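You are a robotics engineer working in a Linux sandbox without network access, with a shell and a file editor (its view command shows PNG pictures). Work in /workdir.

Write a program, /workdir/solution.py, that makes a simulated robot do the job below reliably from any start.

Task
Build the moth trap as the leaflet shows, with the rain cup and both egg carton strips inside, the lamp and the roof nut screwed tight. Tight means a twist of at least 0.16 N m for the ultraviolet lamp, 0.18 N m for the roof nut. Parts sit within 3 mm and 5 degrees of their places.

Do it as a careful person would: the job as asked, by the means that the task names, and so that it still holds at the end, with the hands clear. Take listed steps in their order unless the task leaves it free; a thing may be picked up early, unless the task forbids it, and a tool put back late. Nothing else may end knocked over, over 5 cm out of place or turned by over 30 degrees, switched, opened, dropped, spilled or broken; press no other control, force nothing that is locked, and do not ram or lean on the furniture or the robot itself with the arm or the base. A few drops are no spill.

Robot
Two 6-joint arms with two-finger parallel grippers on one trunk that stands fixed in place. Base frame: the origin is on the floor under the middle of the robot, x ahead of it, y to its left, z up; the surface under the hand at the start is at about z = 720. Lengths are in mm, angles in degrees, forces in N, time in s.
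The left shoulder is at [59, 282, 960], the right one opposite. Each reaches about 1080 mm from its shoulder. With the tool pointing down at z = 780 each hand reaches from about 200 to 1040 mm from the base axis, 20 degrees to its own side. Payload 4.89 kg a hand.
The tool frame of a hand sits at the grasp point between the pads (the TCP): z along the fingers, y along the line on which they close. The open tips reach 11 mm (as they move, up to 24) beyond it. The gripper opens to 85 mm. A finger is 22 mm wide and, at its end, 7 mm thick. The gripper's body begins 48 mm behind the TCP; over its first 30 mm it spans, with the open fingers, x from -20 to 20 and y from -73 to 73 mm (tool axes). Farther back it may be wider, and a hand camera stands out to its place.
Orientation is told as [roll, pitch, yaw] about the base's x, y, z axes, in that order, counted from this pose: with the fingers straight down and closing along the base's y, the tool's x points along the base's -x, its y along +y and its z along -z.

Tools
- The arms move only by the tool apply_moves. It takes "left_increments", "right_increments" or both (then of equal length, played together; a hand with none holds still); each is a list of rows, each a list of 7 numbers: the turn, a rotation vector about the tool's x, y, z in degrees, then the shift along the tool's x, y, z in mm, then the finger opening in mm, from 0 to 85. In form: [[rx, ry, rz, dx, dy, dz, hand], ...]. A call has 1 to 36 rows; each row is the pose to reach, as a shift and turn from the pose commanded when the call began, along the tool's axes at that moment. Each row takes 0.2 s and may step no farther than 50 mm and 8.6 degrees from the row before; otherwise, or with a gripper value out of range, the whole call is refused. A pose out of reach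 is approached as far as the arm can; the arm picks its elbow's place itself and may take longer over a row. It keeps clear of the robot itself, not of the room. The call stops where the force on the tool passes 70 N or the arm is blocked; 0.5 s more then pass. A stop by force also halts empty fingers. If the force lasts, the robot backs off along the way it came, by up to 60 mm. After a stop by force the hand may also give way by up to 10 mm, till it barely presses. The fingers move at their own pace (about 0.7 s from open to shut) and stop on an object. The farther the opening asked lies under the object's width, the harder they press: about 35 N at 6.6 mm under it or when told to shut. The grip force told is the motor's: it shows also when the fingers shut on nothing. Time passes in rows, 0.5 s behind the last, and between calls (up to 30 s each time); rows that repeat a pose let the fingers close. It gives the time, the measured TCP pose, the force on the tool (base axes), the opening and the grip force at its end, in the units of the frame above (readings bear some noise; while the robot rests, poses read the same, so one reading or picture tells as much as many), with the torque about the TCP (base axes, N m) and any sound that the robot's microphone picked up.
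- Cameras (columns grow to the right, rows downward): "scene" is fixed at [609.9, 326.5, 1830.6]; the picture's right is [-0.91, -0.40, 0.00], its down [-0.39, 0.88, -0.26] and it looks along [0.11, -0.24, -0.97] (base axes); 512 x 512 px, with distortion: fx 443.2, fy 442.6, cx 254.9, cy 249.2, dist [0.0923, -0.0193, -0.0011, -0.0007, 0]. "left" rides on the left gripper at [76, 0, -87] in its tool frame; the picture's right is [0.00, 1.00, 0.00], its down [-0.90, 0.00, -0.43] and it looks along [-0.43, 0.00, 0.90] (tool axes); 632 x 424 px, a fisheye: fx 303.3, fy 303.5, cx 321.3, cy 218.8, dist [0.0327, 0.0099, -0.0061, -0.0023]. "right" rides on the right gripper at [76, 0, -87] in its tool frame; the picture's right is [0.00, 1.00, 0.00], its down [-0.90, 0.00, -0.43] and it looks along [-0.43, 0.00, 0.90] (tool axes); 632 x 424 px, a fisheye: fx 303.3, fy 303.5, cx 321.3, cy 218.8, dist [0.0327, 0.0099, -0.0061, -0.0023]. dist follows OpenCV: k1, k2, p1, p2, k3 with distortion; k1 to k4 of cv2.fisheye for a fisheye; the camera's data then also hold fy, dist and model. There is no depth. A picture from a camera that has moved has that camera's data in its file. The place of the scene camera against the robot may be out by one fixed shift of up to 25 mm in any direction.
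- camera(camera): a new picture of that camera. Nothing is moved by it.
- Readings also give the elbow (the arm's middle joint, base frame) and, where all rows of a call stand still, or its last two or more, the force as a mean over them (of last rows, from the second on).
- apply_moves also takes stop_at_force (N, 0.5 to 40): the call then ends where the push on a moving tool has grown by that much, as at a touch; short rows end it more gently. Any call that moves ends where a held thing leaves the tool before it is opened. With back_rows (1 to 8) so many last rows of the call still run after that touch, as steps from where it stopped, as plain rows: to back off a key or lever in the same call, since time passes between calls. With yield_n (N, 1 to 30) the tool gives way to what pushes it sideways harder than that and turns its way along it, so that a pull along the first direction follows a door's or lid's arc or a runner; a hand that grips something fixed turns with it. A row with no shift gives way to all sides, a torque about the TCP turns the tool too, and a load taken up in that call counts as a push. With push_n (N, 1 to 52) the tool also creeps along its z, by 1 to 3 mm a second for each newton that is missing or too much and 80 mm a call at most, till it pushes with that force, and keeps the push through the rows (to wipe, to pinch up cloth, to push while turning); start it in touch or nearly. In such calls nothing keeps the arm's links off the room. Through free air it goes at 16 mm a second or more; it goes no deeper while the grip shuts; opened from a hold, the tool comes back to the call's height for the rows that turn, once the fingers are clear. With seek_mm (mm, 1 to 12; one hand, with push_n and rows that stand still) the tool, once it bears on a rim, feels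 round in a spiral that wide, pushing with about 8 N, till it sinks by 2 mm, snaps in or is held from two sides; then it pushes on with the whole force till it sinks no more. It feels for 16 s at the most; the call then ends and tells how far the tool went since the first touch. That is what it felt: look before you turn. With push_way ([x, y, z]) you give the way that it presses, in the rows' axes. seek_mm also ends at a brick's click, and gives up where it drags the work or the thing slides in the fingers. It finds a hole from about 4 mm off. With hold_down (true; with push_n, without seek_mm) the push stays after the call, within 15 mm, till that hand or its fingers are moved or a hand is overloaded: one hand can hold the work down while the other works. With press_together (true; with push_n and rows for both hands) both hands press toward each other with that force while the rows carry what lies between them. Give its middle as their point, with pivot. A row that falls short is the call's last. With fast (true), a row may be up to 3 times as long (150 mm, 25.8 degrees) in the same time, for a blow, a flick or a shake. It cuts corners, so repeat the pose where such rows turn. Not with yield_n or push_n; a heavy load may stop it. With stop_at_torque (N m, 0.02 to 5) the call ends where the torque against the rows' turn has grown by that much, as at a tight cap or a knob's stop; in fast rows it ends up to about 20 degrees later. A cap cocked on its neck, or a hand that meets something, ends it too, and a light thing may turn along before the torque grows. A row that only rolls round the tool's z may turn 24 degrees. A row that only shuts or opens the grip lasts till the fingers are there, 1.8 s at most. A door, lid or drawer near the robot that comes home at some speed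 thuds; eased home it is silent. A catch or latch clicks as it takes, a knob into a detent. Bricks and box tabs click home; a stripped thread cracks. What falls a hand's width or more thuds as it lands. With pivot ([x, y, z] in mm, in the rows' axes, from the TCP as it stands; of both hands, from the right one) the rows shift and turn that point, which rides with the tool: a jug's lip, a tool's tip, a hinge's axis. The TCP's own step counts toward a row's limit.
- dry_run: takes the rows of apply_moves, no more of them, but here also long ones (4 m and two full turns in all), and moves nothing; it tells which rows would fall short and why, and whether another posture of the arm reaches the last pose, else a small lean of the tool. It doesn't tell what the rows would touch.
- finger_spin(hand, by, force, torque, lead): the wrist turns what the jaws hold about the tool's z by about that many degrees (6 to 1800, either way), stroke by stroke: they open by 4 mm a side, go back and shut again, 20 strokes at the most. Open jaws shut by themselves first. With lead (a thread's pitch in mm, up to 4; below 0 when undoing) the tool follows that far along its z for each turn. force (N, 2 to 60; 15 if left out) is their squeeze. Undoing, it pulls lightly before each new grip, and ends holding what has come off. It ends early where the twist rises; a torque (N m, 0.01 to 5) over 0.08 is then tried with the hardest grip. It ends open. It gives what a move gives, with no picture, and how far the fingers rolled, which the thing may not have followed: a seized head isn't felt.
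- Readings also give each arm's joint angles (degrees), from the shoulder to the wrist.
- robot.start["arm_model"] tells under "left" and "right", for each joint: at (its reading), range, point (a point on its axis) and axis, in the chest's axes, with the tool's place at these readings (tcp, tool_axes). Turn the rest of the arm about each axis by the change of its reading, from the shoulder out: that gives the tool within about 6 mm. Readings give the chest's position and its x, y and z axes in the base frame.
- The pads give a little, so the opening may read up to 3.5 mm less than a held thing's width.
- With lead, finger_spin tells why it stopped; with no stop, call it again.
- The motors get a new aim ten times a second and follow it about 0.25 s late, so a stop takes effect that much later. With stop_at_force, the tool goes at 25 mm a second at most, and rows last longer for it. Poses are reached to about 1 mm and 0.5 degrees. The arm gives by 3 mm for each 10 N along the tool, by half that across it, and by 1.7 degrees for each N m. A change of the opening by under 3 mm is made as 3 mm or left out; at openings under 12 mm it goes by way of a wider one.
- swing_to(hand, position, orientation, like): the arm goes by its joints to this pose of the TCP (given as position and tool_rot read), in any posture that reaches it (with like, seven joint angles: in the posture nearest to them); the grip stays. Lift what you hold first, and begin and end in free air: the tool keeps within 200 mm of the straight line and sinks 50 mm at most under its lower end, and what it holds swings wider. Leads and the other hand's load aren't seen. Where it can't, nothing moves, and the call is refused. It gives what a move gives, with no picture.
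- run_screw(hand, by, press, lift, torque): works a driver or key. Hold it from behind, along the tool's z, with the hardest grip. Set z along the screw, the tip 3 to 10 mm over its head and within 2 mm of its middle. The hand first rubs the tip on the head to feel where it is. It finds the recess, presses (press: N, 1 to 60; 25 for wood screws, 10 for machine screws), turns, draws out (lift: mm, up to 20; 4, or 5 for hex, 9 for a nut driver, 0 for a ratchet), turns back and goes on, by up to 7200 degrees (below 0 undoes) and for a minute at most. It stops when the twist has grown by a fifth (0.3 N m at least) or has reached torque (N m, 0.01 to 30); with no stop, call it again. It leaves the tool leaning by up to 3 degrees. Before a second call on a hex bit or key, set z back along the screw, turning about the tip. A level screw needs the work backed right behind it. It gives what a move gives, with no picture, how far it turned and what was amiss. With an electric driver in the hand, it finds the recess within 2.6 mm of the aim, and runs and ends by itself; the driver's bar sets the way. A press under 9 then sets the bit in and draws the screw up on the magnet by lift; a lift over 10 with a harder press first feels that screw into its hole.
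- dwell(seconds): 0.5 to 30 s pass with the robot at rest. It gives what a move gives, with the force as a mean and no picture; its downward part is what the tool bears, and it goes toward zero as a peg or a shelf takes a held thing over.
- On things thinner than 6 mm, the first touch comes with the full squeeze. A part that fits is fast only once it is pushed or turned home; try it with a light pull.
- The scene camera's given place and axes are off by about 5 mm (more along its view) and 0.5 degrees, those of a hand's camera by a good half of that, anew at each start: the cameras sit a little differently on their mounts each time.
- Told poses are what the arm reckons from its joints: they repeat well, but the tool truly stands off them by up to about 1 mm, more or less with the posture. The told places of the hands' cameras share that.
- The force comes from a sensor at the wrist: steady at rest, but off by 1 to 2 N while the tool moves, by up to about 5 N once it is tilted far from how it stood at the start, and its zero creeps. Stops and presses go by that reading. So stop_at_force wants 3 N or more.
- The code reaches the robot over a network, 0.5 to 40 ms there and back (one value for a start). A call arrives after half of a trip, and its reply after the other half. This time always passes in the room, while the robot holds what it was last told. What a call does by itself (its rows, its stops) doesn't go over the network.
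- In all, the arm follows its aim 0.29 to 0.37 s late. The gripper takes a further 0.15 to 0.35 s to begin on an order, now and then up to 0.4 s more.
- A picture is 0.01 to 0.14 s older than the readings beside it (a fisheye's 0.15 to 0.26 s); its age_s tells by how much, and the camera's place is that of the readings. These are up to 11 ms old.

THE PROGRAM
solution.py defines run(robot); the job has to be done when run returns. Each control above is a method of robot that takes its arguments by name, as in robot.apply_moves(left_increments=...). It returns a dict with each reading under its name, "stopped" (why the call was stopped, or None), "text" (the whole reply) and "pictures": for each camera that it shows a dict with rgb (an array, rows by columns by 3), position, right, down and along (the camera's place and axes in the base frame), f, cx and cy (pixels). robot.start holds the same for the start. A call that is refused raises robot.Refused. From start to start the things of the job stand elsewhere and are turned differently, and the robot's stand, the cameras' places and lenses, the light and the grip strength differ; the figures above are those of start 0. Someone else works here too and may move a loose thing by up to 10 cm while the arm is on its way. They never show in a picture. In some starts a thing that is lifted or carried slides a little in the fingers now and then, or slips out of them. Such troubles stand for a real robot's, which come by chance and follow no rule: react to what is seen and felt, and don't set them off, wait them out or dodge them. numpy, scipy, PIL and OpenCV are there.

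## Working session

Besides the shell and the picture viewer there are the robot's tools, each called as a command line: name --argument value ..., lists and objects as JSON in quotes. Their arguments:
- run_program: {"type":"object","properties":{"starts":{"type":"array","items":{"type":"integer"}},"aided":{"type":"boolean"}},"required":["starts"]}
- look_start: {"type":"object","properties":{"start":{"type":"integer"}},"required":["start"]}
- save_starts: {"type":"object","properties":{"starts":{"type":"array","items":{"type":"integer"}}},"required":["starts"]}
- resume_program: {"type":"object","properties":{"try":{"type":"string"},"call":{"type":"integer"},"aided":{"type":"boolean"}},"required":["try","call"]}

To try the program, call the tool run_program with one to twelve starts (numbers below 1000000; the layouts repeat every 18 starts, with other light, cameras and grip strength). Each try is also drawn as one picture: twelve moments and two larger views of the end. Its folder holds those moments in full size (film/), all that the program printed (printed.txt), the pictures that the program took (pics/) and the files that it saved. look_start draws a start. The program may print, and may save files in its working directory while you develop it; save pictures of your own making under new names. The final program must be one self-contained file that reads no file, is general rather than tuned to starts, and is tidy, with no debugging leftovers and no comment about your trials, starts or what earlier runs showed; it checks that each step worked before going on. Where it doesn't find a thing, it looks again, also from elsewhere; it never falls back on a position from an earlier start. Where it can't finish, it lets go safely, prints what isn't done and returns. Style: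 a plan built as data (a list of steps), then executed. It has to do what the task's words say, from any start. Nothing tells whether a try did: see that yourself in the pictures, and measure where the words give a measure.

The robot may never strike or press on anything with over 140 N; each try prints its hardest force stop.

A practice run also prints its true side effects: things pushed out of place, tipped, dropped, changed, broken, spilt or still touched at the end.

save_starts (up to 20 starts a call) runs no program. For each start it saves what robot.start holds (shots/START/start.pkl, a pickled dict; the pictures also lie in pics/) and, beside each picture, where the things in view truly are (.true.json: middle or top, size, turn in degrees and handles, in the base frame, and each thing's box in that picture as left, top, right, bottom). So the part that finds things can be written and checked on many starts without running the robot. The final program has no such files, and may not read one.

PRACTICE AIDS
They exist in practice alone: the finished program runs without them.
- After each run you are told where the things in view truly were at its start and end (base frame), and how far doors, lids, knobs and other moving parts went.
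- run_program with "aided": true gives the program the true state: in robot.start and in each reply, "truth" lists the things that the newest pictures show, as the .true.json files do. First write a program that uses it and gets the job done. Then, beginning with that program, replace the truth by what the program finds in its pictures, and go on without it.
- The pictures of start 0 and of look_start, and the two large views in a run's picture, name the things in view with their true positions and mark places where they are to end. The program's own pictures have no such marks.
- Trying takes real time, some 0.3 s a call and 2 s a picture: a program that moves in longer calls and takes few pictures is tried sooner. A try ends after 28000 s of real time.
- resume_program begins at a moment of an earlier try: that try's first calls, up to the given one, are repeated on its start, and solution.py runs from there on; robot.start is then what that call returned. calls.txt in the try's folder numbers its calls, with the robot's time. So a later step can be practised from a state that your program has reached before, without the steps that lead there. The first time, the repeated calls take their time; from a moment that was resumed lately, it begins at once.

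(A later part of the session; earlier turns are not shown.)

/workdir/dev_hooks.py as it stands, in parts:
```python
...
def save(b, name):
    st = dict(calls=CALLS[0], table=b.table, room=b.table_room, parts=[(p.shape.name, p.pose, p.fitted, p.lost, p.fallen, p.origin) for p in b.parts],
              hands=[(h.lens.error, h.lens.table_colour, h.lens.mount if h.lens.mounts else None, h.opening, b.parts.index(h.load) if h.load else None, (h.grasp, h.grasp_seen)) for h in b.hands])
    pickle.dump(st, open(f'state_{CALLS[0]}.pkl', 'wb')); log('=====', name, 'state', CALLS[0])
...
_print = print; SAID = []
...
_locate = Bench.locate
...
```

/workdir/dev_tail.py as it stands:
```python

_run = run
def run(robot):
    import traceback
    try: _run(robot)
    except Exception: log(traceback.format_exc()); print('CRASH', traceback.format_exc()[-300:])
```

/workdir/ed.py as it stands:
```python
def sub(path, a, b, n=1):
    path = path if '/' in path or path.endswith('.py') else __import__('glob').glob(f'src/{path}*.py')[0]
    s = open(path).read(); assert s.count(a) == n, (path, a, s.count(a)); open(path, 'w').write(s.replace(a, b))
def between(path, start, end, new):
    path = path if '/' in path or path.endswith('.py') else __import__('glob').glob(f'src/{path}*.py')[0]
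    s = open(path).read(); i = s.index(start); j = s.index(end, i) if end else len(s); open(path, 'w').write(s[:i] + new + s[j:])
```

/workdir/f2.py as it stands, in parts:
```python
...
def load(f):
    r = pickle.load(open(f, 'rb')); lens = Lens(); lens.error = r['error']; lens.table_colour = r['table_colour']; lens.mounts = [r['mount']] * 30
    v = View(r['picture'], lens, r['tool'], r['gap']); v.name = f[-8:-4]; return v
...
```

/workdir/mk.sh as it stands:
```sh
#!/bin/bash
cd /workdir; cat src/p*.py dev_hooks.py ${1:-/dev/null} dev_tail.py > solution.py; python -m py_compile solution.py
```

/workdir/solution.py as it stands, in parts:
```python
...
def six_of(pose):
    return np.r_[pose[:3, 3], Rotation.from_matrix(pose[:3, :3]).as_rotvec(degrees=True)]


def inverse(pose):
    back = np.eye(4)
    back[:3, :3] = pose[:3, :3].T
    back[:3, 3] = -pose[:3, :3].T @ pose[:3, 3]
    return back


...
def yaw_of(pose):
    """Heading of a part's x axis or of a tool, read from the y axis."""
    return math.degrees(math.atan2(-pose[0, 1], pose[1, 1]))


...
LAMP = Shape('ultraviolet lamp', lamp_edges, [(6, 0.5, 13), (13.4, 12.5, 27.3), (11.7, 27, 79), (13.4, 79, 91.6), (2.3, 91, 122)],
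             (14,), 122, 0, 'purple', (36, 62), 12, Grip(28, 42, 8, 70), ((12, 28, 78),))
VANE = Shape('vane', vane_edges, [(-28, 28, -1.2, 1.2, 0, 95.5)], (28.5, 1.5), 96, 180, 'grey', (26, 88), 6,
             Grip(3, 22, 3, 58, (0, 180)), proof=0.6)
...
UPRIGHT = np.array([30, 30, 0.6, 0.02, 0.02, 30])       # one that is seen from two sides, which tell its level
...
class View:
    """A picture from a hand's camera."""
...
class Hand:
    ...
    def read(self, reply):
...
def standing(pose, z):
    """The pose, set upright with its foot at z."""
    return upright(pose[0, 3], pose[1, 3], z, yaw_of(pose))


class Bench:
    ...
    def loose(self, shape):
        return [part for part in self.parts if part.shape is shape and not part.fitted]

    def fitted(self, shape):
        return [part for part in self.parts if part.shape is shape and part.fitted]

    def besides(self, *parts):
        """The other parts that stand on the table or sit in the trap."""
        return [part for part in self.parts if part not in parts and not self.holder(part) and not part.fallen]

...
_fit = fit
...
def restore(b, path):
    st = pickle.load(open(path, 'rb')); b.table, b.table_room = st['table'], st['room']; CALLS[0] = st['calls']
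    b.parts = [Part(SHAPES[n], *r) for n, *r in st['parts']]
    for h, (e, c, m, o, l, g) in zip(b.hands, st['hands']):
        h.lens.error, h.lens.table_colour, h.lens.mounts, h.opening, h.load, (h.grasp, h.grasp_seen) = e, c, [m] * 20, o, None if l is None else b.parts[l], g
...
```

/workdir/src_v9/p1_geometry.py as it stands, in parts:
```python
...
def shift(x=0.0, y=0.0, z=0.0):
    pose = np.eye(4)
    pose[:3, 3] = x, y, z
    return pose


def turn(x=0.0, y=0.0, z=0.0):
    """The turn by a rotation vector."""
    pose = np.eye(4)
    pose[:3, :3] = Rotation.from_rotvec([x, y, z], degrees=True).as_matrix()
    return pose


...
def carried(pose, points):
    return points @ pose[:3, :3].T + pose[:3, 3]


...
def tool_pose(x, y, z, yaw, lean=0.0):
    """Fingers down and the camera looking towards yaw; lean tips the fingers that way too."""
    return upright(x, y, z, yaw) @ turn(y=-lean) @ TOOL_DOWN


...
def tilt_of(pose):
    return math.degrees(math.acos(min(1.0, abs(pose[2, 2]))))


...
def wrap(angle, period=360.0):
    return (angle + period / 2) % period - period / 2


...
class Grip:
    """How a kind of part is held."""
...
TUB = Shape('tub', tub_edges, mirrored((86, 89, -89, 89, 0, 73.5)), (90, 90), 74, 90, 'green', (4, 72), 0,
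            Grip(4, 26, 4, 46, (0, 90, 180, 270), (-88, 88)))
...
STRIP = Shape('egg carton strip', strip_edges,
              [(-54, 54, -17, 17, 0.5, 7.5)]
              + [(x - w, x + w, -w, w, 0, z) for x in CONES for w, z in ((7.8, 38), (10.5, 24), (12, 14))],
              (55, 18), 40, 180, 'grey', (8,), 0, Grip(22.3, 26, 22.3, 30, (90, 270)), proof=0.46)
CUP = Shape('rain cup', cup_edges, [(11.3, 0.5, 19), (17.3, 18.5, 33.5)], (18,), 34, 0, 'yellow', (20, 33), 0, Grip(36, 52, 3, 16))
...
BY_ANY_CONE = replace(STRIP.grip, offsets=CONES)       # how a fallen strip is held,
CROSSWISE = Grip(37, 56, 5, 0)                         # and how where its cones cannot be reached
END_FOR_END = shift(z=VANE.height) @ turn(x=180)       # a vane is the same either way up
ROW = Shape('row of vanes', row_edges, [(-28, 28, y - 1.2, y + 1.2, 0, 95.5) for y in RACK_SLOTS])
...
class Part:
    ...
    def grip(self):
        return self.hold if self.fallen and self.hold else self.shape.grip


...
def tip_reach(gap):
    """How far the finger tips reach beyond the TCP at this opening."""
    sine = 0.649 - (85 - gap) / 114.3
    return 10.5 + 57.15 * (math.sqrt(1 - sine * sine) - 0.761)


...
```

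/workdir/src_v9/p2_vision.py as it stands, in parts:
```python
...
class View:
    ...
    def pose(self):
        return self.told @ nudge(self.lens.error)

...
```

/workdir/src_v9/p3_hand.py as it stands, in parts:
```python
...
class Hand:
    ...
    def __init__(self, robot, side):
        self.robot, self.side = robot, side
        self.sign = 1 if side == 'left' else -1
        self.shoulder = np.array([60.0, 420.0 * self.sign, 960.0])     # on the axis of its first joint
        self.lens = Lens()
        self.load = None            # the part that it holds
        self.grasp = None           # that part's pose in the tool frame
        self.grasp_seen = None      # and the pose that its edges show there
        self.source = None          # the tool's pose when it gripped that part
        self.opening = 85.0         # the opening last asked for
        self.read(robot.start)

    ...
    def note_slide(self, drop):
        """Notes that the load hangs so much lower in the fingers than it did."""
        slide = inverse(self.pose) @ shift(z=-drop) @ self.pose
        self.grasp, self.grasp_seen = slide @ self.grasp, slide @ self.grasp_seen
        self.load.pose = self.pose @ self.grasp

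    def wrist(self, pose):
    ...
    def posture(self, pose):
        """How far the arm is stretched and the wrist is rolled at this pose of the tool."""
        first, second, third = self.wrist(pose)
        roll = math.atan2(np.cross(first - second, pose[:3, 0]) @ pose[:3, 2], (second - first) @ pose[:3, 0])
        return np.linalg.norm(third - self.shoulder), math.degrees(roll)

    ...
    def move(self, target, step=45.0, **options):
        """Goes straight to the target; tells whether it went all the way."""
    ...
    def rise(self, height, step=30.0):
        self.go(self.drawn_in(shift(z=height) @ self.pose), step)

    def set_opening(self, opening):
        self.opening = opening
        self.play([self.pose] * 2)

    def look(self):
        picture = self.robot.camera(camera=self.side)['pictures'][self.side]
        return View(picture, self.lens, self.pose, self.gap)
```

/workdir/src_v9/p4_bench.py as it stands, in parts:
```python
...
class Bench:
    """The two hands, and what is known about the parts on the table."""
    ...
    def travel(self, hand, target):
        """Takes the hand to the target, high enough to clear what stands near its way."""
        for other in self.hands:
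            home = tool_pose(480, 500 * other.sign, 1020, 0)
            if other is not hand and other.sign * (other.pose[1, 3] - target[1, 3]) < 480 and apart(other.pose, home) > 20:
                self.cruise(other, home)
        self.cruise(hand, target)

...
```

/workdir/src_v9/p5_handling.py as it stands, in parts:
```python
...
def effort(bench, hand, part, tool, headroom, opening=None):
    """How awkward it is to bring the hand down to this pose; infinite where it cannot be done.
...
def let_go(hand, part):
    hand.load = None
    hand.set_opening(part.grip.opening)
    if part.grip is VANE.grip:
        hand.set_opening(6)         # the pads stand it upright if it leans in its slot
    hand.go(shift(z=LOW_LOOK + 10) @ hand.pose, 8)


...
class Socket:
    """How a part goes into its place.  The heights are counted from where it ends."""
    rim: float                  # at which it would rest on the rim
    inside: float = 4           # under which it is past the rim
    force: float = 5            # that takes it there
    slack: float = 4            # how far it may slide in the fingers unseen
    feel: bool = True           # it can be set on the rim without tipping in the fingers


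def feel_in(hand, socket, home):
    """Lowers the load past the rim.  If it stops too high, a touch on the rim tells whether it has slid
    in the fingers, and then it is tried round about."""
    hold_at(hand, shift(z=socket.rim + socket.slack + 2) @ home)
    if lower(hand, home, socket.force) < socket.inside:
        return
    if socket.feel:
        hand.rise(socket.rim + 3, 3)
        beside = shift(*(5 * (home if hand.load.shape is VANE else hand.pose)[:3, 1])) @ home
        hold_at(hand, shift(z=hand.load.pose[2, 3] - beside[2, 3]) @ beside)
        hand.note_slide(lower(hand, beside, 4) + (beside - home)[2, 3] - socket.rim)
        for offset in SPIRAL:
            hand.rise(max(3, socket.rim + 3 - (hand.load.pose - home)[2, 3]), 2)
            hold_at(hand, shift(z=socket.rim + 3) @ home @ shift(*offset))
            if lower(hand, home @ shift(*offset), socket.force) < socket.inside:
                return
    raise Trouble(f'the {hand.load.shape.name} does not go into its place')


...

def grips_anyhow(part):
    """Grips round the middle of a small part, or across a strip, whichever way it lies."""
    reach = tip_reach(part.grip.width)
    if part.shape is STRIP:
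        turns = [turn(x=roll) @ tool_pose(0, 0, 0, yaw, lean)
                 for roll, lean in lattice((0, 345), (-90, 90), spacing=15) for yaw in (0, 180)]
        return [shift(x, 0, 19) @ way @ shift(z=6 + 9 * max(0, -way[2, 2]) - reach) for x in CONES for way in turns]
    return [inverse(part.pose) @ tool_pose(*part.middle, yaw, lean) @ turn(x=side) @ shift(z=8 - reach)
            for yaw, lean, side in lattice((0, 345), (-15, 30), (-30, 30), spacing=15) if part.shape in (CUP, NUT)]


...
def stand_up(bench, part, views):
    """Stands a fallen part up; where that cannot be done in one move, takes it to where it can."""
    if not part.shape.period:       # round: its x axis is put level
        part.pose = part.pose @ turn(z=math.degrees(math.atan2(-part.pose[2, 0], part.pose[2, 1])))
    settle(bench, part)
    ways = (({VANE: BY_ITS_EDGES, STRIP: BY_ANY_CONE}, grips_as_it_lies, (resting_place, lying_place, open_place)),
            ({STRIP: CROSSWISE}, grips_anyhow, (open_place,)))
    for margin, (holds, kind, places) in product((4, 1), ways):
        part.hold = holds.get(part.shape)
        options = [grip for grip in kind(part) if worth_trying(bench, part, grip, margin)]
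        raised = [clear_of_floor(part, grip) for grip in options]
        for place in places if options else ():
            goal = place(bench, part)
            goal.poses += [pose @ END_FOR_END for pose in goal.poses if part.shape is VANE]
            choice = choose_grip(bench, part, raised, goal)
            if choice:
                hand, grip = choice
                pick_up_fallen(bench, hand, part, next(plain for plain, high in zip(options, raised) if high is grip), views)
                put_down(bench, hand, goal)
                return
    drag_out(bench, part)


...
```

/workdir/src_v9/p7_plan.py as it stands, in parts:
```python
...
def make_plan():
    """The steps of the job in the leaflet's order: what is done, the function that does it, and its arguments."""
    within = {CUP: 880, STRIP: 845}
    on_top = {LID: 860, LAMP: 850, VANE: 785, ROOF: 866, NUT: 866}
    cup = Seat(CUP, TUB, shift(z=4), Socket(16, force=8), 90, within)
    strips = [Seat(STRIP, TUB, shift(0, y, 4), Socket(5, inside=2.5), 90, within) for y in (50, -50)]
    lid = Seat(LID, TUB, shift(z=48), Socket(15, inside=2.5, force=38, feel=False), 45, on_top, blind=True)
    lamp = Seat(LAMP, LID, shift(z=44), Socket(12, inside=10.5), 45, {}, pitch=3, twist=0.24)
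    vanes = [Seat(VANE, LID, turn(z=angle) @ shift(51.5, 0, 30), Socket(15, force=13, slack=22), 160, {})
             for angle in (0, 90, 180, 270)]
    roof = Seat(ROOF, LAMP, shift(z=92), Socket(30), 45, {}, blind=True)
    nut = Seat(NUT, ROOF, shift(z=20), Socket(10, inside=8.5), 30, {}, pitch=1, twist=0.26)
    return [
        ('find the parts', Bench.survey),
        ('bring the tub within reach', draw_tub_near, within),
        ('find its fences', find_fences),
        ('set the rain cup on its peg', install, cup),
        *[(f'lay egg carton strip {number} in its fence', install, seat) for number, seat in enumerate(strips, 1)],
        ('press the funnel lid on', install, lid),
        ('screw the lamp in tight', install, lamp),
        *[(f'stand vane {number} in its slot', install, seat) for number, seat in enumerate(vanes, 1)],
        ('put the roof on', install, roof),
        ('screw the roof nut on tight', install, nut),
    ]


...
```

resume_program --try "044_start84" --call 205 --aided true

```text
start 84: the program ran to its end; ended at 533 s after 44 calls; force stops 0; side effects: trap vane is still touched; picture: runs/048_start84/film.png
truly, at the start (base frame, mm): moth trap tub middle [694.0, 74.0, 757.0], turned -174.0 degrees; egg carton strip middle [902.0, 78.0, 740.0], turned -57.0 degrees; egg carton strip middle [646.0, -230.0, 740.0], turned 77.0 degrees; rain cup middle [884.0, -358.0, 737.0], turned -94.0 degrees; funnel lid middle [910.0, 316.0, 748.0], turned 69.0 degrees; vane middle [719.0, 447.0, 774.0], turned -106.0 degrees; vane middle [708.0, 407.0, 774.0], turned -106.0 degrees; vane middle [696.0, 367.0, 774.0], turned -106.0 degrees; vane middle [684.0, 326.0, 774.0], turned -106.0 degrees; rain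 roof middle [842.0, -211.0, 730.0], turned -140.0 degrees; ultraviolet lamp middle [670.0, 276.0, 793.0], turned -106.0 degrees; roof nut middle [847.0, -60.0, 728.0], turned -29.0 degrees; vane rack middle [694.0, 361.0, 732.0], turned -106.0 degrees
truly, at the end (base frame, mm): moth trap tub middle [694.0, 74.0, 757.0], turned -174.0 degrees; egg carton strip middle [689.0, 124.0, 744.0], turned -174.0 degrees; rain cup middle [694.0, 73.0, 741.0], turned -59.0 degrees; funnel lid middle [695.0, 74.0, 796.0], turned 96.0 degrees; vane middle [719.0, 447.0, 774.0], turned -106.0 degrees; vane middle [708.0, 407.0, 774.0], turned -106.0 degrees; vane middle [696.0, 367.0, 774.0], turned -106.0 degrees; vane middle [685.0, 124.0, 881.0], turned -174.0 degrees; rain roof middle [842.0, -211.0, 730.0], turned -140.0 degrees; ultraviolet lamp middle [695.0, 74.0, 873.0], turned -124.0 degrees; roof nut middle [847.0, -60.0, 728.0], turned -29.0 degrees; vane rack middle [694.0, 361.0, 732.0], turned -106.0 degrees
in down 35.1 [0.2 0.9 1.4] True [('lid', [695.0, 74.0, 796.0], 96.0, 0), ('vane', [690.0, 125.0, 846.0], -174.0, 0)]
rise 24 down 11.7 [ 0.3 -0.1  0.1] False [('lid', [695.0, 74.0, 796.0], 96.0, 0), ('vane', [689.0, 126.0, 870.0], -174.0, 0)]
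beside 5 down 11.7 [ 0.1 -0.2 -0.3] False [('lid', [695.0, 74.0, 796.0], 96.0, 0), ('vane', [694.0, 127.0, 869.0], -174.0, 0)]
touch down 19.3 [ 0.1 -0.2  1.2] True [('lid', [695.0, 74.0, 796.0], 96.0, 0), ('vane', [694.0, 127.0, 862.0], -174.0, 0)]
in down 35.2 [-0.4 -0.3  1.7] True [('lid', [695.0, 74.0, 796.0], 96.0, 0), ('vane', [690.0, 125.0, 846.0], -174.0, 0)]
rise 24 down 11.4 [ 0.4 -0.1 -0.2] False [('lid', [695.0, 74.0, 796.0], 96.0, 0), ('vane', [690.0, 125.0, 870.0], -174.0, 0)]
beside -5 down 11.3 [0.1 0.3 0.2] False [('lid', [695.0, 74.0, 796.0], 96.0, 0), ('vane', [684.0, 124.0, 870.0], -174.0, 0)]
touch down 19.3 [-0.1 -0.3  1.2] True [('lid', [695.0, 74.0, 796.0], 96.0, 0), ('vane', [684.0, 124.0, 862.0], -174.0, 0)]
in down 35.3 [ 0.  -0.5  1.3] True [('lid', [695.0, 74.0, 796.0], 96.0, 0), ('vane', [690.0, 125.0, 846.0], -174.0, 0)]
rise 18 down 17.6 [ 0.4 -0.3 -0.2] False [('lid', [695.0, 74.0, 796.0], 96.0, 0), ('vane', [690.0, 125.0, 864.0], -174.0, 0)]
beside 5 down 17.4 [-0.1  0.  -0.2] False [('lid', [695.0, 74.0, 796.0], 96.0, 0), ('vane', [694.0, 126.0, 864.0], -174.0, 0)]
touch down 19.4 [ 0.  -0.1  0.8] True [('lid', [695.0, 74.0, 796.0], 96.0, 0), ('vane', [695.0, 126.0, 862.0], -174.0, 0)]
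in down 35.4 [ 0.6 -0.2  1.3] True [('lid', [695.0, 74.0, 796.0], 96.0, 0), ('vane', [690.0, 125.0, 846.0], -174.0, 0)]
rise 18 down 17.5 [ 0.3  0.1 -0.3] False [('lid', [695.0, 74.0, 796.0], 96.0, 0), ('vane', [690.0, 125.0, 864.0], -174.0, 0)]
beside -5 down 18.0 [ 0.5 -0.3 -0.4] False [('lid', [695.0, 74.0, 796.0], 96.0, 0), ('vane', [685.0, 124.0, 863.0], -174.0, 0)]
touch down 19.3 [ 0.3 -0.1  1.6] True [('lid', [695.0, 74.0, 796.0], 96.0, 0), ('vane', [685.0, 124.0, 862.0], -174.0, 0)]
```

```bash
cd /workdir && cat > body_probe.py <<'EOF'

def run(robot):
    b = Bench(robot)
    h = min(b.hands, key=lambda h: h.gap)
    h.opening = 0
    def say(name):
        h.look()
        _print(name, 'tool', h.pose[:3, 3], h.force, bool(h.stopped), [(t['name'].split()[-1], t['centre'], t['yaw'], t['tilt']) for t in h.truth if t['name'] == 'funnel lid' or (t['name'] == 'vane' and t['centre'][2] > 800)])
    _print(robot.start.get('stopped'))
    say('resumed')
    h.move(shift(z=-30) @ h.pose, 1.0, stop_at_force=4); say('touch')
EOF
./mk.sh body_probe.py; sed -n 204,264p runs/044_start84/calls.txt | awk '{if(NR>1) printf "%s:%.1f ", $1, $2-t; t=$2}'; echo; sed -n 285,296p runs/044_start84/calls.txt | awk '{if(NR>1) printf "%s:%.1f ", $1, $2-t; t=$2}'; echo; sed -n 218,240p runs/044_start89/calls.txt | awk '{if(NR>1) printf "%s:%.1f ", $1, $2-t; t=$2}'; echo; sed -n 375,395p runs/044_start90/calls.txt | awk '{if(NR>1) printf "%s:%.1f ", $1, $2-t; t=$2}'
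```

```text
205:1.2 206:7.9 207:2.3 208:2.1 209:1.2 210:4.9 211:1.3 212:1.3 213:3.2 214:1.5 215:1.2 216:3.1 217:1.5 218:1.1 219:3.3 220:1.5 221:1.1 222:3.3 223:1.5 224:1.1 225:3.1 226:1.5 227:1.1 228:3.3 229:1.5 230:1.1 231:3.2 232:1.6 233:1.1 234:3.2 235:1.5 236:1.1 237:3.4 238:1.5 239:1.1 240:3.3 241:1.5 242:1.4 243:3.4 244:1.5 245:1.1 246:3.4 247:1.5 248:1.1 249:3.3 250:1.5 251:1.2 252:3.4 253:1.7 254:1.2 255:3.2 256:1.5 257:1.1 258:3.4 259:3.9 260:2.7 261:7.8 262:0.0 263:1.2 264:7.9 
286:1.1 287:7.8 288:2.2 289:1.1 290:1.7 291:1.3 292:1.1 293:6.1 294:1.6 295:1.5 296:2.1 
219:1.2 220:7.9 221:2.4 222:2.1 223:1.1 224:5.0 225:1.3 226:1.1 227:2.9 228:1.3 229:1.1 230:3.0 231:1.5 232:1.1 233:3.0 234:1.3 235:1.1 236:2.7 237:1.3 238:1.1 239:3.2 240:1.5 
376:1.2 377:7.9 378:2.2 379:2.1 380:1.1 381:5.0 382:1.2 383:1.1 384:3.0 385:1.3 386:1.1 387:2.9 388:1.3 389:1.1 390:2.9 391:1.3 392:1.1 393:3.2 394:1.5 395:1.1 
```

resume_program --try "044_start84" --call 209 --aided true

```text
start 84: the program ran to its end; ended at 476 s after 3 calls; force stops 0; side effects: trap vane is still touched; picture: runs/049_start84/film.png
truly, at the start (base frame, mm): moth trap tub middle [694.0, 74.0, 757.0], turned -174.0 degrees; egg carton strip middle [902.0, 78.0, 740.0], turned -57.0 degrees; egg carton strip middle [646.0, -230.0, 740.0], turned 77.0 degrees; rain cup middle [884.0, -358.0, 737.0], turned -94.0 degrees; funnel lid middle [910.0, 316.0, 748.0], turned 69.0 degrees; vane middle [719.0, 447.0, 774.0], turned -106.0 degrees; vane middle [708.0, 407.0, 774.0], turned -106.0 degrees; vane middle [696.0, 367.0, 774.0], turned -106.0 degrees; vane middle [684.0, 326.0, 774.0], turned -106.0 degrees; rain roof middle [842.0, -211.0, 730.0], turned -140.0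 degrees; ultraviolet lamp middle [670.0, 276.0, 793.0], turned -106.0 degrees; roof nut middle [847.0, -60.0, 728.0], turned -29.0 degrees; vane rack middle [694.0, 361.0, 732.0], turned -106.0 degrees
truly, at the end (base frame, mm): moth trap tub middle [694.0, 74.0, 757.0], turned -174.0 degrees; egg carton strip middle [700.0, 23.0, 744.0], turned -174.0 degrees; egg carton strip middle [689.0, 124.0, 744.0], turned -174.0 degrees; rain cup middle [694.0, 73.0, 741.0], turned -59.0 degrees; funnel lid middle [694.0, 74.0, 796.0], turned 96.0 degrees; vane middle [719.0, 447.0, 774.0], turned -106.0 degrees; vane middle [708.0, 407.0, 774.0], turned -106.0 degrees; vane middle [696.0, 367.0, 774.0], turned -106.0 degrees; vane middle [696.0, 125.0, 845.0], turned -174.0 degrees; rain roof middle [842.0, -211.0, 730.0], turned -140.0 degrees; ultraviolet lamp middle [694.0, 74.0, 873.0], turned -124.0 degrees; roof nut middle [847.0, -60.0, 728.0], turned -29.0 degrees; vane rack middle [694.0, 361.0, 732.0], turned -106.0 degrees
None
resumed tool [695.7 125.9 902.7] [-0.4 -0.2  0. ] False [('lid', [695.0, 74.0, 796.0], 96.0, 0), ('vane', [695.0, 126.0, 864.0], -175.0, 0)]
touch tool [696.  125.6 883.9] [ 1.2 -0.5  0.9] True [('lid', [694.0, 74.0, 796.0], 96.0, 0), ('vane', [696.0, 125.0, 845.0], -174.0, 1)]
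```

```bash
cd /workdir && ./mk.sh && cat feas.py | head -50; cat > replay.py <<'EOF'
# views and a bench from a try of the final build, with the lens of a logged try of the same start
import glob, json, os, pickle, cv2
os.makedirs('/tmp/w', exist_ok=True); os.chdir('/tmp/w')
exec(open('/workdir/solution.py').read())
class R:
    start = {f'{s}_{k}': v for s, y in (('left', 500), ('right', -500)) for k, v in dict(tool_rot=[0, 0, 0], position=[480, y, 1020], finger_gap=85, finger_force=0, force=[0, 0, 0], torque=[0, 0, 0]).items()}
def bench_of(state):
    b = Bench(R); restore(b, state); return b
def view_of(b, run, call, gap=85):
    d = '/workdir/runs/' + run
    calls = [int(l.split()[0]) for l in open(d + '/calls.txt') if l.split()[-1] == 'camera']
    f = dict(zip(calls, sorted(f for f in glob.glob(d + '/pics/*.png') if '/000_' not in f)))[call]
    p = json.load(open(f[:-3] + 'json')); p['rgb'] = cv2.imread(f)[:, :, ::-1]
    lens = b.hands['right' in f].lens
    told = shift(*p['position']); told[:3, :3] = Rotation.from_matrix(np.c_[p['right'], p['down'], p['along']]).as_matrix()
    v = View(p, lens, told @ inverse(lens.mount), gap); v.name = str(call); return v
EOF
cat > r1.py <<'EOF'
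exec(open('/workdir/replay.py').read())
import glob
sts = sorted(glob.glob('/workdir/runs/045_start89/state_*.pkl'), key=lambda f: int(f.split('_')[-1][:-4]))
for f in sts:
    b = bench_of(f)
    if b.fitted(LAMP): break
vane = b.loose(VANE)[0]; first = vane.pose
_print(f, first[:3, 3], yaw_of(first))
LEAN = UPRIGHT * [1, 1, 1, 100, 1, 1]
for hi, lo in ((204, 207), (290, 293), (296, 299), (302, 305), (308, 311), (315, 318), (340, 343), (363, 366)):
    vs = [view_of(b, '044_start89', hi), view_of(b, '044_start89', lo, 50)]
    for name, fr in (('up', UPRIGHT), ('lean', LEAN)):
        o = b.besides(vane)
        a = max((_fit(vs[:1], VANE, first, fr, s, o) for s in (8, 3.5)), key=lambda f: f.score)
        g = standing(a.pose, first[2, 3]) if name == 'up' else a.pose
        n = _fit(vs[1:], VANE, g, fr, 5, o); f = _fit(vs, VANE, g, fr, 3.5, o)
        _print(hi, name, f'follow {a.support:.2f}', six_of(inverse(first) @ a.pose).round(1), f'near {n.support:.2f}/{n.expected} both {f.support:.2f}', six_of(inverse(first) @ f.pose).round(1))
EOF
python r1.py
```

```text
# offline: can every next step's part be gripped, in the states that earlier tries reached?
import pickle,sys,glob,re,collections
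exec(open('solution.py').read().replace("open('log.txt', 'w')","open('/dev/null','w')"))
class R: start=pickle.load(open('shots/8/start.pkl','rb'))
seats=[s[2] for s in make_plan() if s[1] is install]; C=collections.Counter(); layouts=set()
for d in sys.argv[1:]:
    ns=re.findall(r'===== (?:egg carton strip|vane|rain cup|funnel lid|rain roof|ultraviolet lamp) state (\d+)',open(f'{d}/log.txt').read())
    for n in ns:
        b=Bench(R()); st=pickle.load(open(f'{d}/state_{n}.pkl','rb')); b.table,b.table_room=st['table'],st['room']
        b.parts=[Part(SHAPES[k],*(r if len(r)==5 else (*r[:3],False,r[3]))) for k,*r in st['parts']]
        k=sum(p.fitted for p in b.parts)-1
        if k>=len(seats) or not b.loose(seats[k].shape): continue
        seat=seats[k]; part=b.loose(seat.shape)[0]
        if not b.fitted(seat.base) or not workable(b,shift(-3)@b.fitted(TUB)[0].pose,seat.reach): C['draw']+=1; continue
        options = grips(part.grip, (0, -8, 8, -16, 16) if seat.shape in (CUP, LID, ROOF) else (0,))
        ok=bool(choose_grip(b,part,options,goal_of(b,seat))); C[seat.shape.name,ok]+=1; layouts.add(int(d.split('start')[1])%18)
        if not ok:
            aside=part.shape is not VANE and bool(choose_grip(b,part,grips(part.grip,(0,-8,8,-16,16,-24,24)),resting_place(b,part)))
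            if not aside: _print('STUCK',d,n,seat.shape.name)
_print(sorted(C.items(),key=str),sorted(layouts))
/workdir/runs/045_start89/state_226.pkl [744.91 321.4  725.72] 25.677312564435113
204 up follow 0.91 [ 1.3  1.   0.3  0.  -0.   0.6] near 0.84/56 both 0.85 [ 1.3  0.7 -0.2 -0.  -0.   0.4]
204 lean follow 0.93 [ 1.3  1.7  0.1  0.5 -0.   0.6] near 0.96/56 both 0.89 [ 1.3  0.1 -0.  -0.4 -0.   0.2]
290 up follow 0.84 [ 1.6 -0.1  0.3  0.  -0.   1. ] near 0.96/56 both 0.91 [ 1.7  0.3  0.8  0.  -0.   1. ]
290 lean follow 0.86 [ 1.7  0.7  0.1  0.6 -0.   1. ] near 0.95/56 both 0.92 [ 1.7  0.4  0.8  0.  -0.   1. ]
296 up follow 0.91 [ 1.8 -0.1  0.2  0.  -0.   0.9] near 0.93/56 both 0.93 [ 1.9  0.4  0.8 -0.  -0.   0.9]
296 lean follow 0.93 [ 1.8  0.2  0.1  0.3 -0.   1. ] near 0.91/56 both 0.92 [ 1.9  0.3  0.9 -0.1 -0.   1. ]
302 up follow 0.93 [1.6 0.  0.2 0.  0.  0.8] near 0.93/56 both 0.93 [ 1.6  0.2  0.4  0.  -0.   0.9]
302 lean follow 0.93 [ 1.6  0.6  0.   0.4 -0.   0.9] near 0.93/56 both 0.93 [ 1.6  0.3  0.4  0.1 -0.   0.9]
308 up follow 0.90 [1.7 0.2 0.1 0.  0.  0.9] near 0.91/56 both 0.91 [1.7 0.3 0.3 0.  0.  0.9]
308 lean follow 0.91 [ 1.7  0.8 -0.   0.4 -0.   1. ] near 0.95/56 both 0.91 [ 1.7  0.4  0.3  0.1 -0.   0.9]
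315 up follow 0.86 [ 1.6 -0.   0.3  0.  -0.   0.9] near 0.80/56 both 0.82 [ 1.6  0.   0.3  0.  -0.   0.8]
315 lean follow 0.89 [ 1.6  0.8  0.1  0.6 -0.   0.9] near 0.77/56 both 0.83 [ 1.6  0.1  0.2  0.1 -0.   0.8]
340 up follow 0.86 [ 1.5  0.4  0.2  0.  -0.   0.9] near 0.93/56 both 0.90 [ 1.5  0.2 -0.1  0.  -0.   1. ]
340 lean follow 0.86 [ 1.5  0.9  0.1  0.3 -0.   0.9] near 0.93/57 both 0.90 [ 1.5  0.2 -0.1  0.1 -0.   1. ]
363 up follow 0.89 [ 1.9  0.3  0.1  0.  -0.   1. ] near 0.79/56 both 0.84 [ 1.9  0.2 -0.   0.  -0.   1. ]
363 lean follow 0.89 [ 1.9  0.7  0.   0.3 -0.   1. ] near 0.79/56 both 0.84 [ 1.9  0.3 -0.   0.  -0.   1. ]
```

```bash
cd /workdir && cat > r2.py <<'EOF'
exec(open('/workdir/replay.py').read())
b = bench_of('/workdir/runs/045_start89/state_226.pkl')
vane = b.loose(VANE)[0]; first = vane.pose @ shift(1.7, 0.3) @ turn(z=1)
o = b.besides(vane)
for hi, lo in ((290, 293), (308, 311)):
    vs = [view_of(b, '044_start89', hi), view_of(b, '044_start89', lo, 50)]
    _print('tool low in vane frame', six_of(inverse(first) @ vs[1].tool)[:3].round(1), round(wrap(yaw_of(vs[1].tool) - yaw_of(first), 180), 1))
    for dy in (-8, -6, -4, -2, 0, 2, 4, 6, 8):
        a = max((_fit(vs[:1], VANE, first @ shift(y=dy), UPRIGHT, s, o) for s in (8, 3.5)), key=lambda f: f.score)
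        _print(hi, dy, f'follow {a.support:.2f} score {a.score:.1f}', six_of(inverse(first) @ a.pose).round(1))
EOF
python r2.py; cat > r3.py <<'EOF'
exec(open('/workdir/replay.py').read())
b = bench_of('/workdir/runs/045_start86/state_67.pkl')
_print([(p.shape.name, p.fitted, p.pose[:3,3].round()) for p in b.parts if p.shape in (TUB, CUP, STRIP)])
vs = [view_of(b, '044_start86', c) for c in (138, 140, 142)]
tub = b.fitted(TUB)[0]
strip = b.loose(STRIP)[0]; strip.origin, strip.fallen, strip.lost = strip.pose, True, True
_print(_locate(b, vs, tub, *tub.pose[:2, 3]), tub.pose[:3, 3], yaw_of(tub.pose))
_print(_locate(b, vs, strip, *tub.pose[:2, 3]), strip.fallen)
_print((inverse(tub.pose) @ strip.pose).round(2))
save(b, 'x'); os.system(f'cp state_{CALLS[0]}.pkl /workdir/s86.pkl')
EOF
python r3.py
```

```text
tool low in vane frame [  1.7   4.3 124. ] 0.1
290 -8 follow 0.38 score 1.7 [ 3.  -9.7 -0.2 -0.   0.  -0.4]
290 -6 follow 0.84 score 5.9 [-0.1 -0.4  0.3  0.  -0.  -0. ]
290 -4 follow 0.88 score 6.1 [-0.1 -0.4  0.2  0.  -0.  -0. ]
290 -2 follow 0.84 score 5.9 [-0.1 -0.4  0.3  0.  -0.  -0. ]
290 0 follow 0.84 score 5.9 [-0.1 -0.4  0.3  0.  -0.  -0. ]
290 2 follow 0.84 score 5.9 [-0.1 -0.4  0.3  0.  -0.  -0. ]
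290 4 follow 0.84 score 5.9 [-0.1 -0.4  0.3  0.  -0.  -0. ]
290 6 follow 0.84 score 5.9 [-0.1 -0.4  0.3  0.  -0.  -0. ]
290 8 follow 0.84 score 5.9 [-0.1 -0.4  0.3  0.  -0.  -0. ]
tool low in vane frame [  2.    4.  124.6] 0.0
308 -8 follow 0.39 score 1.8 [ 2.3 -7.5 -0.1 -0.  -0.  -1.7]
308 -6 follow 0.34 score 1.5 [  6.8  -4.3  -0.    0.   -0.  -40.9]
308 -4 follow 0.93 score 6.7 [-0.1 -0.2  0.   0.   0.  -0. ]
308 -2 follow 0.90 score 6.5 [-0.  -0.1  0.1  0.   0.  -0.1]
308 0 follow 0.90 score 6.5 [-0.  -0.1  0.1  0.   0.  -0.1]
308 2 follow 0.90 score 6.5 [-0.  -0.1  0.1  0.   0.  -0.1]
308 4 follow 0.90 score 6.5 [-0.  -0.1  0.1  0.   0.  -0.1]
308 6 follow 0.90 score 6.5 [-0.  -0.1  0.1  0.   0.  -0.1]
308 8 follow 0.90 score 6.5 [-0.  -0.1  0.1  0.   0.  -0.1]
[('tub', True, array([775.,  21., 719.])), ('rain cup', True, array([775.,  21., 723.])), ('egg carton strip', False, array([663., 123., 720.])), ('egg carton strip', False, array([ 764., -351.,  720.]))]
True [775.11  21.04 718.93] 138.9042128900216
True True
[[-1.   -0.01  0.   -0.55]
 [-0.    0.45  0.89 35.74]
 [-0.01  0.89 -0.45 31.17]
 [ 0.    0.    0.    1.  ]]
```

```bash
cd /workdir && python - <<'EOF'
from ed import *
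sub('p3', """        self.grasp, self.grasp_seen = slide @ self.grasp, slide @ self.grasp_seen
""", """        self.grasp, self.grasp_seen = slide @ self.grasp, slide @ self.grasp_seen
        self.source = shift(z=drop) @ self.source
""")
sub('p3', """        self.source = None          # the tool's pose when it gripped that part
""", """        self.source = None          # the tool's pose at which that part is where it came from
""")
sub('p5', """    feel: bool = True           # it can be set on the rim without tipping in the fingers


def feel_in""", """    feel: bool = True           # it can be set on the rim without tipping in the fingers
    thin: bool = False          # the rim is so thin that it must be laid across it


def over_rim(hand, socket, home):
    \"\"\"A pose near home from which the load cannot go in.\"\"\"
    if socket.thin:
        turned = [home @ turn(z=angle) for angle in (-25, 25)]
        return min(turned, key=lambda pose: abs(hand.posture(pose @ inverse(hand.grasp))[1]))
    return shift(*(5 * (home if hand.load.shape is VANE else hand.pose)[:3, 1])) @ home


def feel_in""")
sub('p5', """        hand.rise(socket.rim + 3, 3)
        beside = shift(*(5 * (home if hand.load.shape is VANE else hand.pose)[:3, 1])) @ home
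""", """        hand.rise(socket.rim + 6, 3)
        beside = over_rim(hand, socket, home)
""")
sub('p7', "Socket(15, force=13, slack=22)", "Socket(16, force=13, slack=21, thin=True)")
EOF
cat > body_probe.py <<'EOF'

def run(robot):
    b = Bench(robot); restore(b, '/workdir/s86.pkl')
    tub = b.fitted(TUB)[0]; strip = b.loose(STRIP)[0]
    h = b.hands[0]
    def say(name):
        h.look()
        _print(name, 'tip in tub', carried(inverse(tub.pose), (h.pose @ shift(z=tip_reach(h.gap)))[:3, 3]), h.force, 'gap', h.gap, h.grip_force, bool(h.stopped), [(t['name'].split()[-1], t['centre'], t['yaw'], t['tilt']) for t in h.truth if t['name'].endswith(('tub', 'strip')) and t['centre'][1] > -200])
    say('start')
    X, Y, Z, LEAN, OPEN = 0, 72, 9, 12, 28
    tools = [tub.pose @ tool_pose(X - 0.5, Y, Z, yaw, lean) @ shift(z=-tip_reach(OPEN)) for yaw, lean in ((90, LEAN), (-90, -LEAN))]
    _print([(h.posture(t), effort(b, h, strip, t, 60, OPEN)) for t in tools])
    tool = min(tools, key=lambda t: abs(h.posture(t)[1]))
    h.opening = OPEN
    b.travel(h, tool @ shift(z=-80))
    h.move(tool @ shift(z=-40), 4, stop_at_force=6); say('near')
    h.move(tool, 1, stop_at_force=4); say('down')
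    h.set_opening(0); say('shut')
    h.move(h.pose @ shift(z=-30), 3, stop_at_force=20); say('lifted')
    h.move(shift(z=50) @ h.pose, 5, stop_at_force=20); say('out')
EOF
./mk.sh body_probe.py
```

```text
(no output)
```

resume_program --try "044_start86" --call 142 --aided true

```text
start 86: the program ran to its end; ended at 335 s after 15 calls; force stops 0; side effects: none; picture: runs/050_start86/film.png
truly, at the start (base frame, mm): moth trap tub middle [841.0, 78.0, 757.0], turned 154.0 degrees; egg carton strip middle [663.0, 123.0, 740.0], turned -99.0 degrees; egg carton strip middle [764.0, -351.0, 740.0], turned 145.0 degrees; rain cup middle [681.0, -121.0, 737.0], turned 144.0 degrees; funnel lid middle [995.0, 425.0, 748.0], turned -113.0 degrees; vane middle [768.0, 516.0, 774.0], turned -107.0 degrees; vane middle [756.0, 476.0, 774.0], turned -107.0 degrees; vane middle [743.0, 436.0, 774.0], turned -107.0 degrees; vane middle [730.0, 396.0, 774.0], turned -107.0 degrees; rain roof middle [876.0, -156.0, 730.0], turned -104.0 degrees; ultraviolet lamp middle [715.0, 346.0, 793.0], turned -107.0 degrees; roof nut middle [899.0, -292.0, 728.0], turned 163.0 degrees
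truly, at the end (base frame, mm): moth trap tub middle [775.0, 20.0, 757.0], turned 139.0 degrees; egg carton strip middle [741.0, -19.0, 740.0], turned -41.0 degrees; egg carton strip middle [764.0, -351.0, 740.0], turned 145.0 degrees; rain cup middle [775.0, 20.0, 741.0], turned 167.0 degrees; funnel lid middle [995.0, 425.0, 748.0], turned -113.0 degrees; vane middle [768.0, 516.0, 774.0], turned -107.0 degrees; vane middle [756.0, 476.0, 774.0], turned -107.0 degrees; vane middle [743.0, 436.0, 774.0], turned -107.0 degrees; vane middle [730.0, 396.0, 774.0], turned -107.0 degrees; rain roof middle [876.0, -156.0, 730.0], turned -104.0 degrees; ultraviolet lamp middle [715.0, 346.0, 793.0], turned -107.0 degrees; roof nut middle [899.0, -292.0, 728.0], turned 163.0 degrees
start tip in tub [ 537.28 -166.66  277.31] [-0.3  0.5  0. ] gap 10.1 0.1 False [('tub', [775.0, 20.0, 757.0], 139.0, 0), ('strip', [741.0, -19.0, 740.0], -41.0, 116)]
[((np.float64(705.4515725967943), -110.93199073469577), np.float64(37.39652684553353)), ((np.float64(705.4515725967943), 69.06800926530427), np.float64(35.72196758675787))]
near tip in tub [-0.19 63.92 47.47] [-0.4  0.5  0.6] gap 27.9 0.1 False [('tub', [775.0, 20.0, 757.0], 139.0, 0), ('strip', [741.0, -19.0, 740.0], -41.0, 116)]
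down tip in tub [-0.42 66.14 39.06] [-0.7  0.3  1.2] gap 27.9 0.1 True [('tub', [775.0, 20.0, 757.0], 139.0, 0), ('strip', [741.0, -19.0, 740.0], -41.0, 116)]
shut tip in tub [ 0.44 66.35 38.39] [-0.4  0.7  1.5] gap 0.0 22.9 False [('tub', [775.0, 20.0, 757.0], 139.0, 0), ('strip', [741.0, -19.0, 740.0], -41.0, 116)]
lifted tip in tub [-0.26 64.41 45.89] [-0.2  0.4 -0.2] gap 0.0 24.1 True [('tub', [775.0, 20.0, 757.0], 139.0, 0), ('strip', [741.0, -19.0, 740.0], -41.0, 116)]
out tip in tub [-0.31 64.77 96.09] [-0.4  0.8 -0.1] gap 0.0 24.2 False [('tub', [775.0, 20.0, 757.0], 139.0, 0), ('strip', [741.0, -19.0, 740.0], -41.0, 116)]
```

```bash
cd /workdir && python - <<'EOF'
from ed import *
sub('body_probe.py', "X, Y, Z, LEAN, OPEN = 0, 72, 9, 12, 28", "X, Y, Z, LEAN, OPEN = 0, 73, 14, 14, 28")
sub('body_probe.py', "b.travel(h, tool @ shift(z=-80))", "b.travel(h, shift(z=85) @ tool)")
sub('body_probe.py', "h.move(tool @ shift(z=-40), 4, stop_at_force=6)", "h.move(shift(z=32) @ tool, 4, stop_at_force=6)")
sub('body_probe.py', "h.move(h.pose @ shift(z=-30), 3, stop_at_force=20)", "h.move(shift(z=30) @ h.pose, 3, stop_at_force=20)")
EOF
./mk.sh body_probe.py
```

```text
(no output)
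```

resume_program --try "044_start86" --call 142 --aided true

```text
start 86: the program ran to its end; ended at 332 s after 15 calls; force stops 0; side effects: trap carton is still touched; picture: runs/051_start86/film.png
truly, at the start (base frame, mm): moth trap tub middle [841.0, 78.0, 757.0], turned 154.0 degrees; egg carton strip middle [663.0, 123.0, 740.0], turned -99.0 degrees; egg carton strip middle [764.0, -351.0, 740.0], turned 145.0 degrees; rain cup middle [681.0, -121.0, 737.0], turned 144.0 degrees; funnel lid middle [995.0, 425.0, 748.0], turned -113.0 degrees; vane middle [768.0, 516.0, 774.0], turned -107.0 degrees; vane middle [756.0, 476.0, 774.0], turned -107.0 degrees; vane middle [743.0, 436.0, 774.0], turned -107.0 degrees; vane middle [730.0, 396.0, 774.0], turned -107.0 degrees; rain roof middle [876.0, -156.0, 730.0], turned -104.0 degrees; ultraviolet lamp middle [715.0, 346.0, 793.0], turned -107.0 degrees; roof nut middle [899.0, -292.0, 728.0], turned 163.0 degrees
truly, at the end (base frame, mm): moth trap tub middle [775.0, 20.0, 757.0], turned 139.0 degrees; egg carton strip middle [740.0, -20.0, 821.0], turned -41.0 degrees; egg carton strip middle [764.0, -351.0, 740.0], turned 145.0 degrees; rain cup middle [775.0, 20.0, 741.0], turned 167.0 degrees; funnel lid middle [995.0, 425.0, 748.0], turned -113.0 degrees; vane middle [768.0, 516.0, 774.0], turned -107.0 degrees; vane middle [756.0, 476.0, 774.0], turned -107.0 degrees; vane middle [743.0, 436.0, 774.0], turned -107.0 degrees; vane middle [730.0, 396.0, 774.0], turned -107.0 degrees; rain roof middle [876.0, -156.0, 730.0], turned -104.0 degrees; ultraviolet lamp middle [715.0, 346.0, 793.0], turned -107.0 degrees; roof nut middle [899.0, -292.0, 728.0],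 turned 163.0 degrees
start tip in tub [ 537.56 -166.68  277.31] [-0.3  0.5  0. ] gap 10.1 0.1 False [('tub', [775.0, 20.0, 757.0], 139.0, 0), ('strip', [741.0, -19.0, 740.0], -41.0, 116)]
[((np.float64(707.3659904890899), -111.63292787536268), np.float64(40.7718230930886)), ((np.float64(707.3659904890899), 68.36707212463737), np.float64(39.04118886305959))]
near tip in tub [-1.   73.54 46.25] [-0.4  0.7  0.7] gap 27.9 0.0 False [('tub', [775.0, 20.0, 757.0], 139.0, 0), ('strip', [741.0, -19.0, 740.0], -41.0, 116)]
down tip in tub [-0.02 73.6  24.86] [-0.3  0.5  0.7] gap 27.9 0.0 True [('tub', [775.0, 20.0, 757.0], 139.0, 0), ('strip', [741.0, -19.0, 740.0], -41.0, 116)]
shut tip in tub [ 0.02 73.39 24.92] [0.  1.4 0.9] gap 27.3 30.6 False [('tub', [775.0, 20.0, 757.0], 139.0, 0), ('strip', [740.0, -19.0, 741.0], -41.0, 116)]
lifted tip in tub [-0.1  73.54 54.92] [-0.7  0.4 -0.4] gap 27.3 30.5 False [('tub', [775.0, 20.0, 757.0], 139.0, 0), ('strip', [740.0, -20.0, 771.0], -41.0, 116)]
out tip in tub [ -0.08  73.83 105.12] [-0.5  0.9  0.1] gap 27.3 31.1 False [('tub', [775.0, 20.0, 757.0], 139.0, 0), ('strip', [740.0, -20.0, 821.0], -41.0, 116)]
```

```bash
cd /workdir && python - <<'EOF'
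from ed import *
sub('p1', """CROSSWISE = Grip(37, 56, 5, 0)                         # and how where its cones cannot be reached
""", """PINCHED = Grip(25, 28, 25, 29, (90, 270), (-36, 36))   # how where there is little room beside it,
CROSSWISE = Grip(37, 56, 5, 0)                         # and how where its cones cannot be reached
""")
sub('p5', """def grips_anyhow(part):""", """def grips_by_a_corner(part):
    \"\"\"Grips in which only a corner of the finger tips takes a cone of a lying strip, from above.\"\"\"
    if part.shape is not STRIP:
        return []
    hold = part.grip
    turns = [tool_pose(0, 0, 0, yaw, lean * sign) for yaw in hold.yaws for sign in (-1, 1) for lean in range(72, 137, 4)]
    return [shift(x, 2 * np.sign(part.pose[2, 1]), hold.tips) @ way @ shift(11 * np.sign(way[2, 0]), 0, -tip_reach(hold.width))
            for x in hold.offsets for way in turns]


def grips_anyhow(part):""")
sub('p5', """            ({STRIP: CROSSWISE}, grips_anyhow, (open_place,)))
    for margin, (holds, kind, places) in product((4, 1), ways):
""", """            ({STRIP: CROSSWISE}, grips_anyhow, (open_place,)),
            ({STRIP: PINCHED}, grips_by_a_corner, (lying_place, open_place)))
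    for margin, (holds, kind, places) in product((4, 1), ways):
""")
sub('p5', """    hand.load = None
    hand.set_opening(part.grip.opening)
    if part.grip is VANE.grip:""", """    hand.load = None
    hand.set_opening(max(part.grip.opening, min(85, hand.gap + 3.5)))
    if part.grip is VANE.grip:""")
EOF
./mk.sh; grep -h "finger.* gap" runs/045_start86/log.txt | sed -E 's/.*(gap[0-9.]+).*/\1/' | tr '\n' ' '; cat > r4.py <<'EOF'
exec(open('/workdir/replay.py').read())
class Chosen(Exception): pass
def pick_up_fallen(bench, hand, part, grip, views): raise Chosen({id(BY_ANY_CONE): 'cone', id(PINCHED): 'PINCH', id(CROSSWISE): 'cross'}[id(part.grip)] + f'/{tilt_of(part.pose @ grip):.0f}')
def drag_out(b, part): raise Chosen('drag')
def attempt(rel):
    b = bench_of('/workdir/s86.pkl'); tub = b.fitted(TUB)[0]; strip = b.loose(STRIP)[0]
    if rel is not None:
        strip.pose = tub.pose @ rel
        strip.pose = shift(z=tub.pose[2, 3] + 5 - strip.bottom) @ strip.pose
    try: stand_up(b, strip, [])
    except Chosen as c: return str(c)
    except Trouble as c: return 'T'
if __name__ == '__main__':
    from multiprocessing import Pool
    _print('as found', attempt(None))
    with Pool(8) as pool:
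        for sign, ys in ((-1, (24, 28, 32, 36, 40, 44)), (1, (58, 62, 66, 70, 74, 78))):
            for tilt in (90, 104, 116):
                for yaw in (0, 6):
                    _print('outward' if sign < 0 else 'inward', tilt, yaw, dict(zip(ys, pool.map(attempt, [shift(0, y, 30) @ turn(z=yaw) @ turn(x=sign * tilt) for y in ys]))))
EOF
nproc; time python r4.py
```

```text
gap41.2 gap41.2 gap41.6 gap41.6 gap41.6 2
as found PINCH/29
outward 90 0 {24: 'cross/33', 28: 'cross/33', 32: 'PINCH/18', 36: 'PINCH/26', 40: 'drag', 44: 'drag'}
outward 90 6 {24: 'cross/30', 28: 'PINCH/30', 32: 'PINCH/22', 36: 'PINCH/22', 40: 'PINCH/42', 44: 'cross/15'}
outward 104 0 {24: 'cross/34', 28: 'cross/34', 32: 'PINCH/16', 36: 'PINCH/24', 40: 'drag', 44: 'drag'}
outward 104 6 {24: 'cross/31', 28: 'PINCH/28', 32: 'PINCH/24', 36: 'PINCH/24', 40: 'drag', 44: 'cross/14'}
outward 116 0 {24: 'cross/19', 28: 'cross/19', 32: 'PINCH/12', 36: 'PINCH/28', 40: 'drag', 44: 'drag'}
outward 116 6 {24: 'cross/19', 28: 'PINCH/16', 32: 'cross/19', 36: 'PINCH/20', 40: 'drag', 44: 'cross/11'}
inward 90 0 {58: 'cross/33', 62: 'cross/33', 66: 'PINCH/18', 70: 'PINCH/2', 74: 'PINCH/2', 78: 'PINCH/2'}
inward 90 6 {58: 'cross/30', 62: 'cross/21', 66: 'PINCH/22', 70: 'PINCH/22', 74: 'PINCH/2', 78: 'PINCH/2'}
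inward 104 0 {58: 'cross/29', 62: 'cross/32', 66: 'PINCH/16', 70: 'PINCH/4', 74: 'PINCH/8', 78: 'PINCH/8'}
inward 104 6 {58: 'cross/29', 62: 'cross/29', 66: 'PINCH/24', 70: 'PINCH/20', 74: 'PINCH/0', 78: 'PINCH/4'}
inward 116 0 {58: 'cross/26', 62: 'cross/26', 66: 'PINCH/0', 70: 'PINCH/8', 74: 'PINCH/12', 78: 'PINCH/12'}
inward 116 6 {58: 'cross/26', 62: 'cross/26', 66: 'PINCH/8', 70: 'PINCH/0', 74: 'PINCH/4', 78: 'PINCH/12'}
real	2m46.670s
user	5m9.453s
sys	0m3.451s
```

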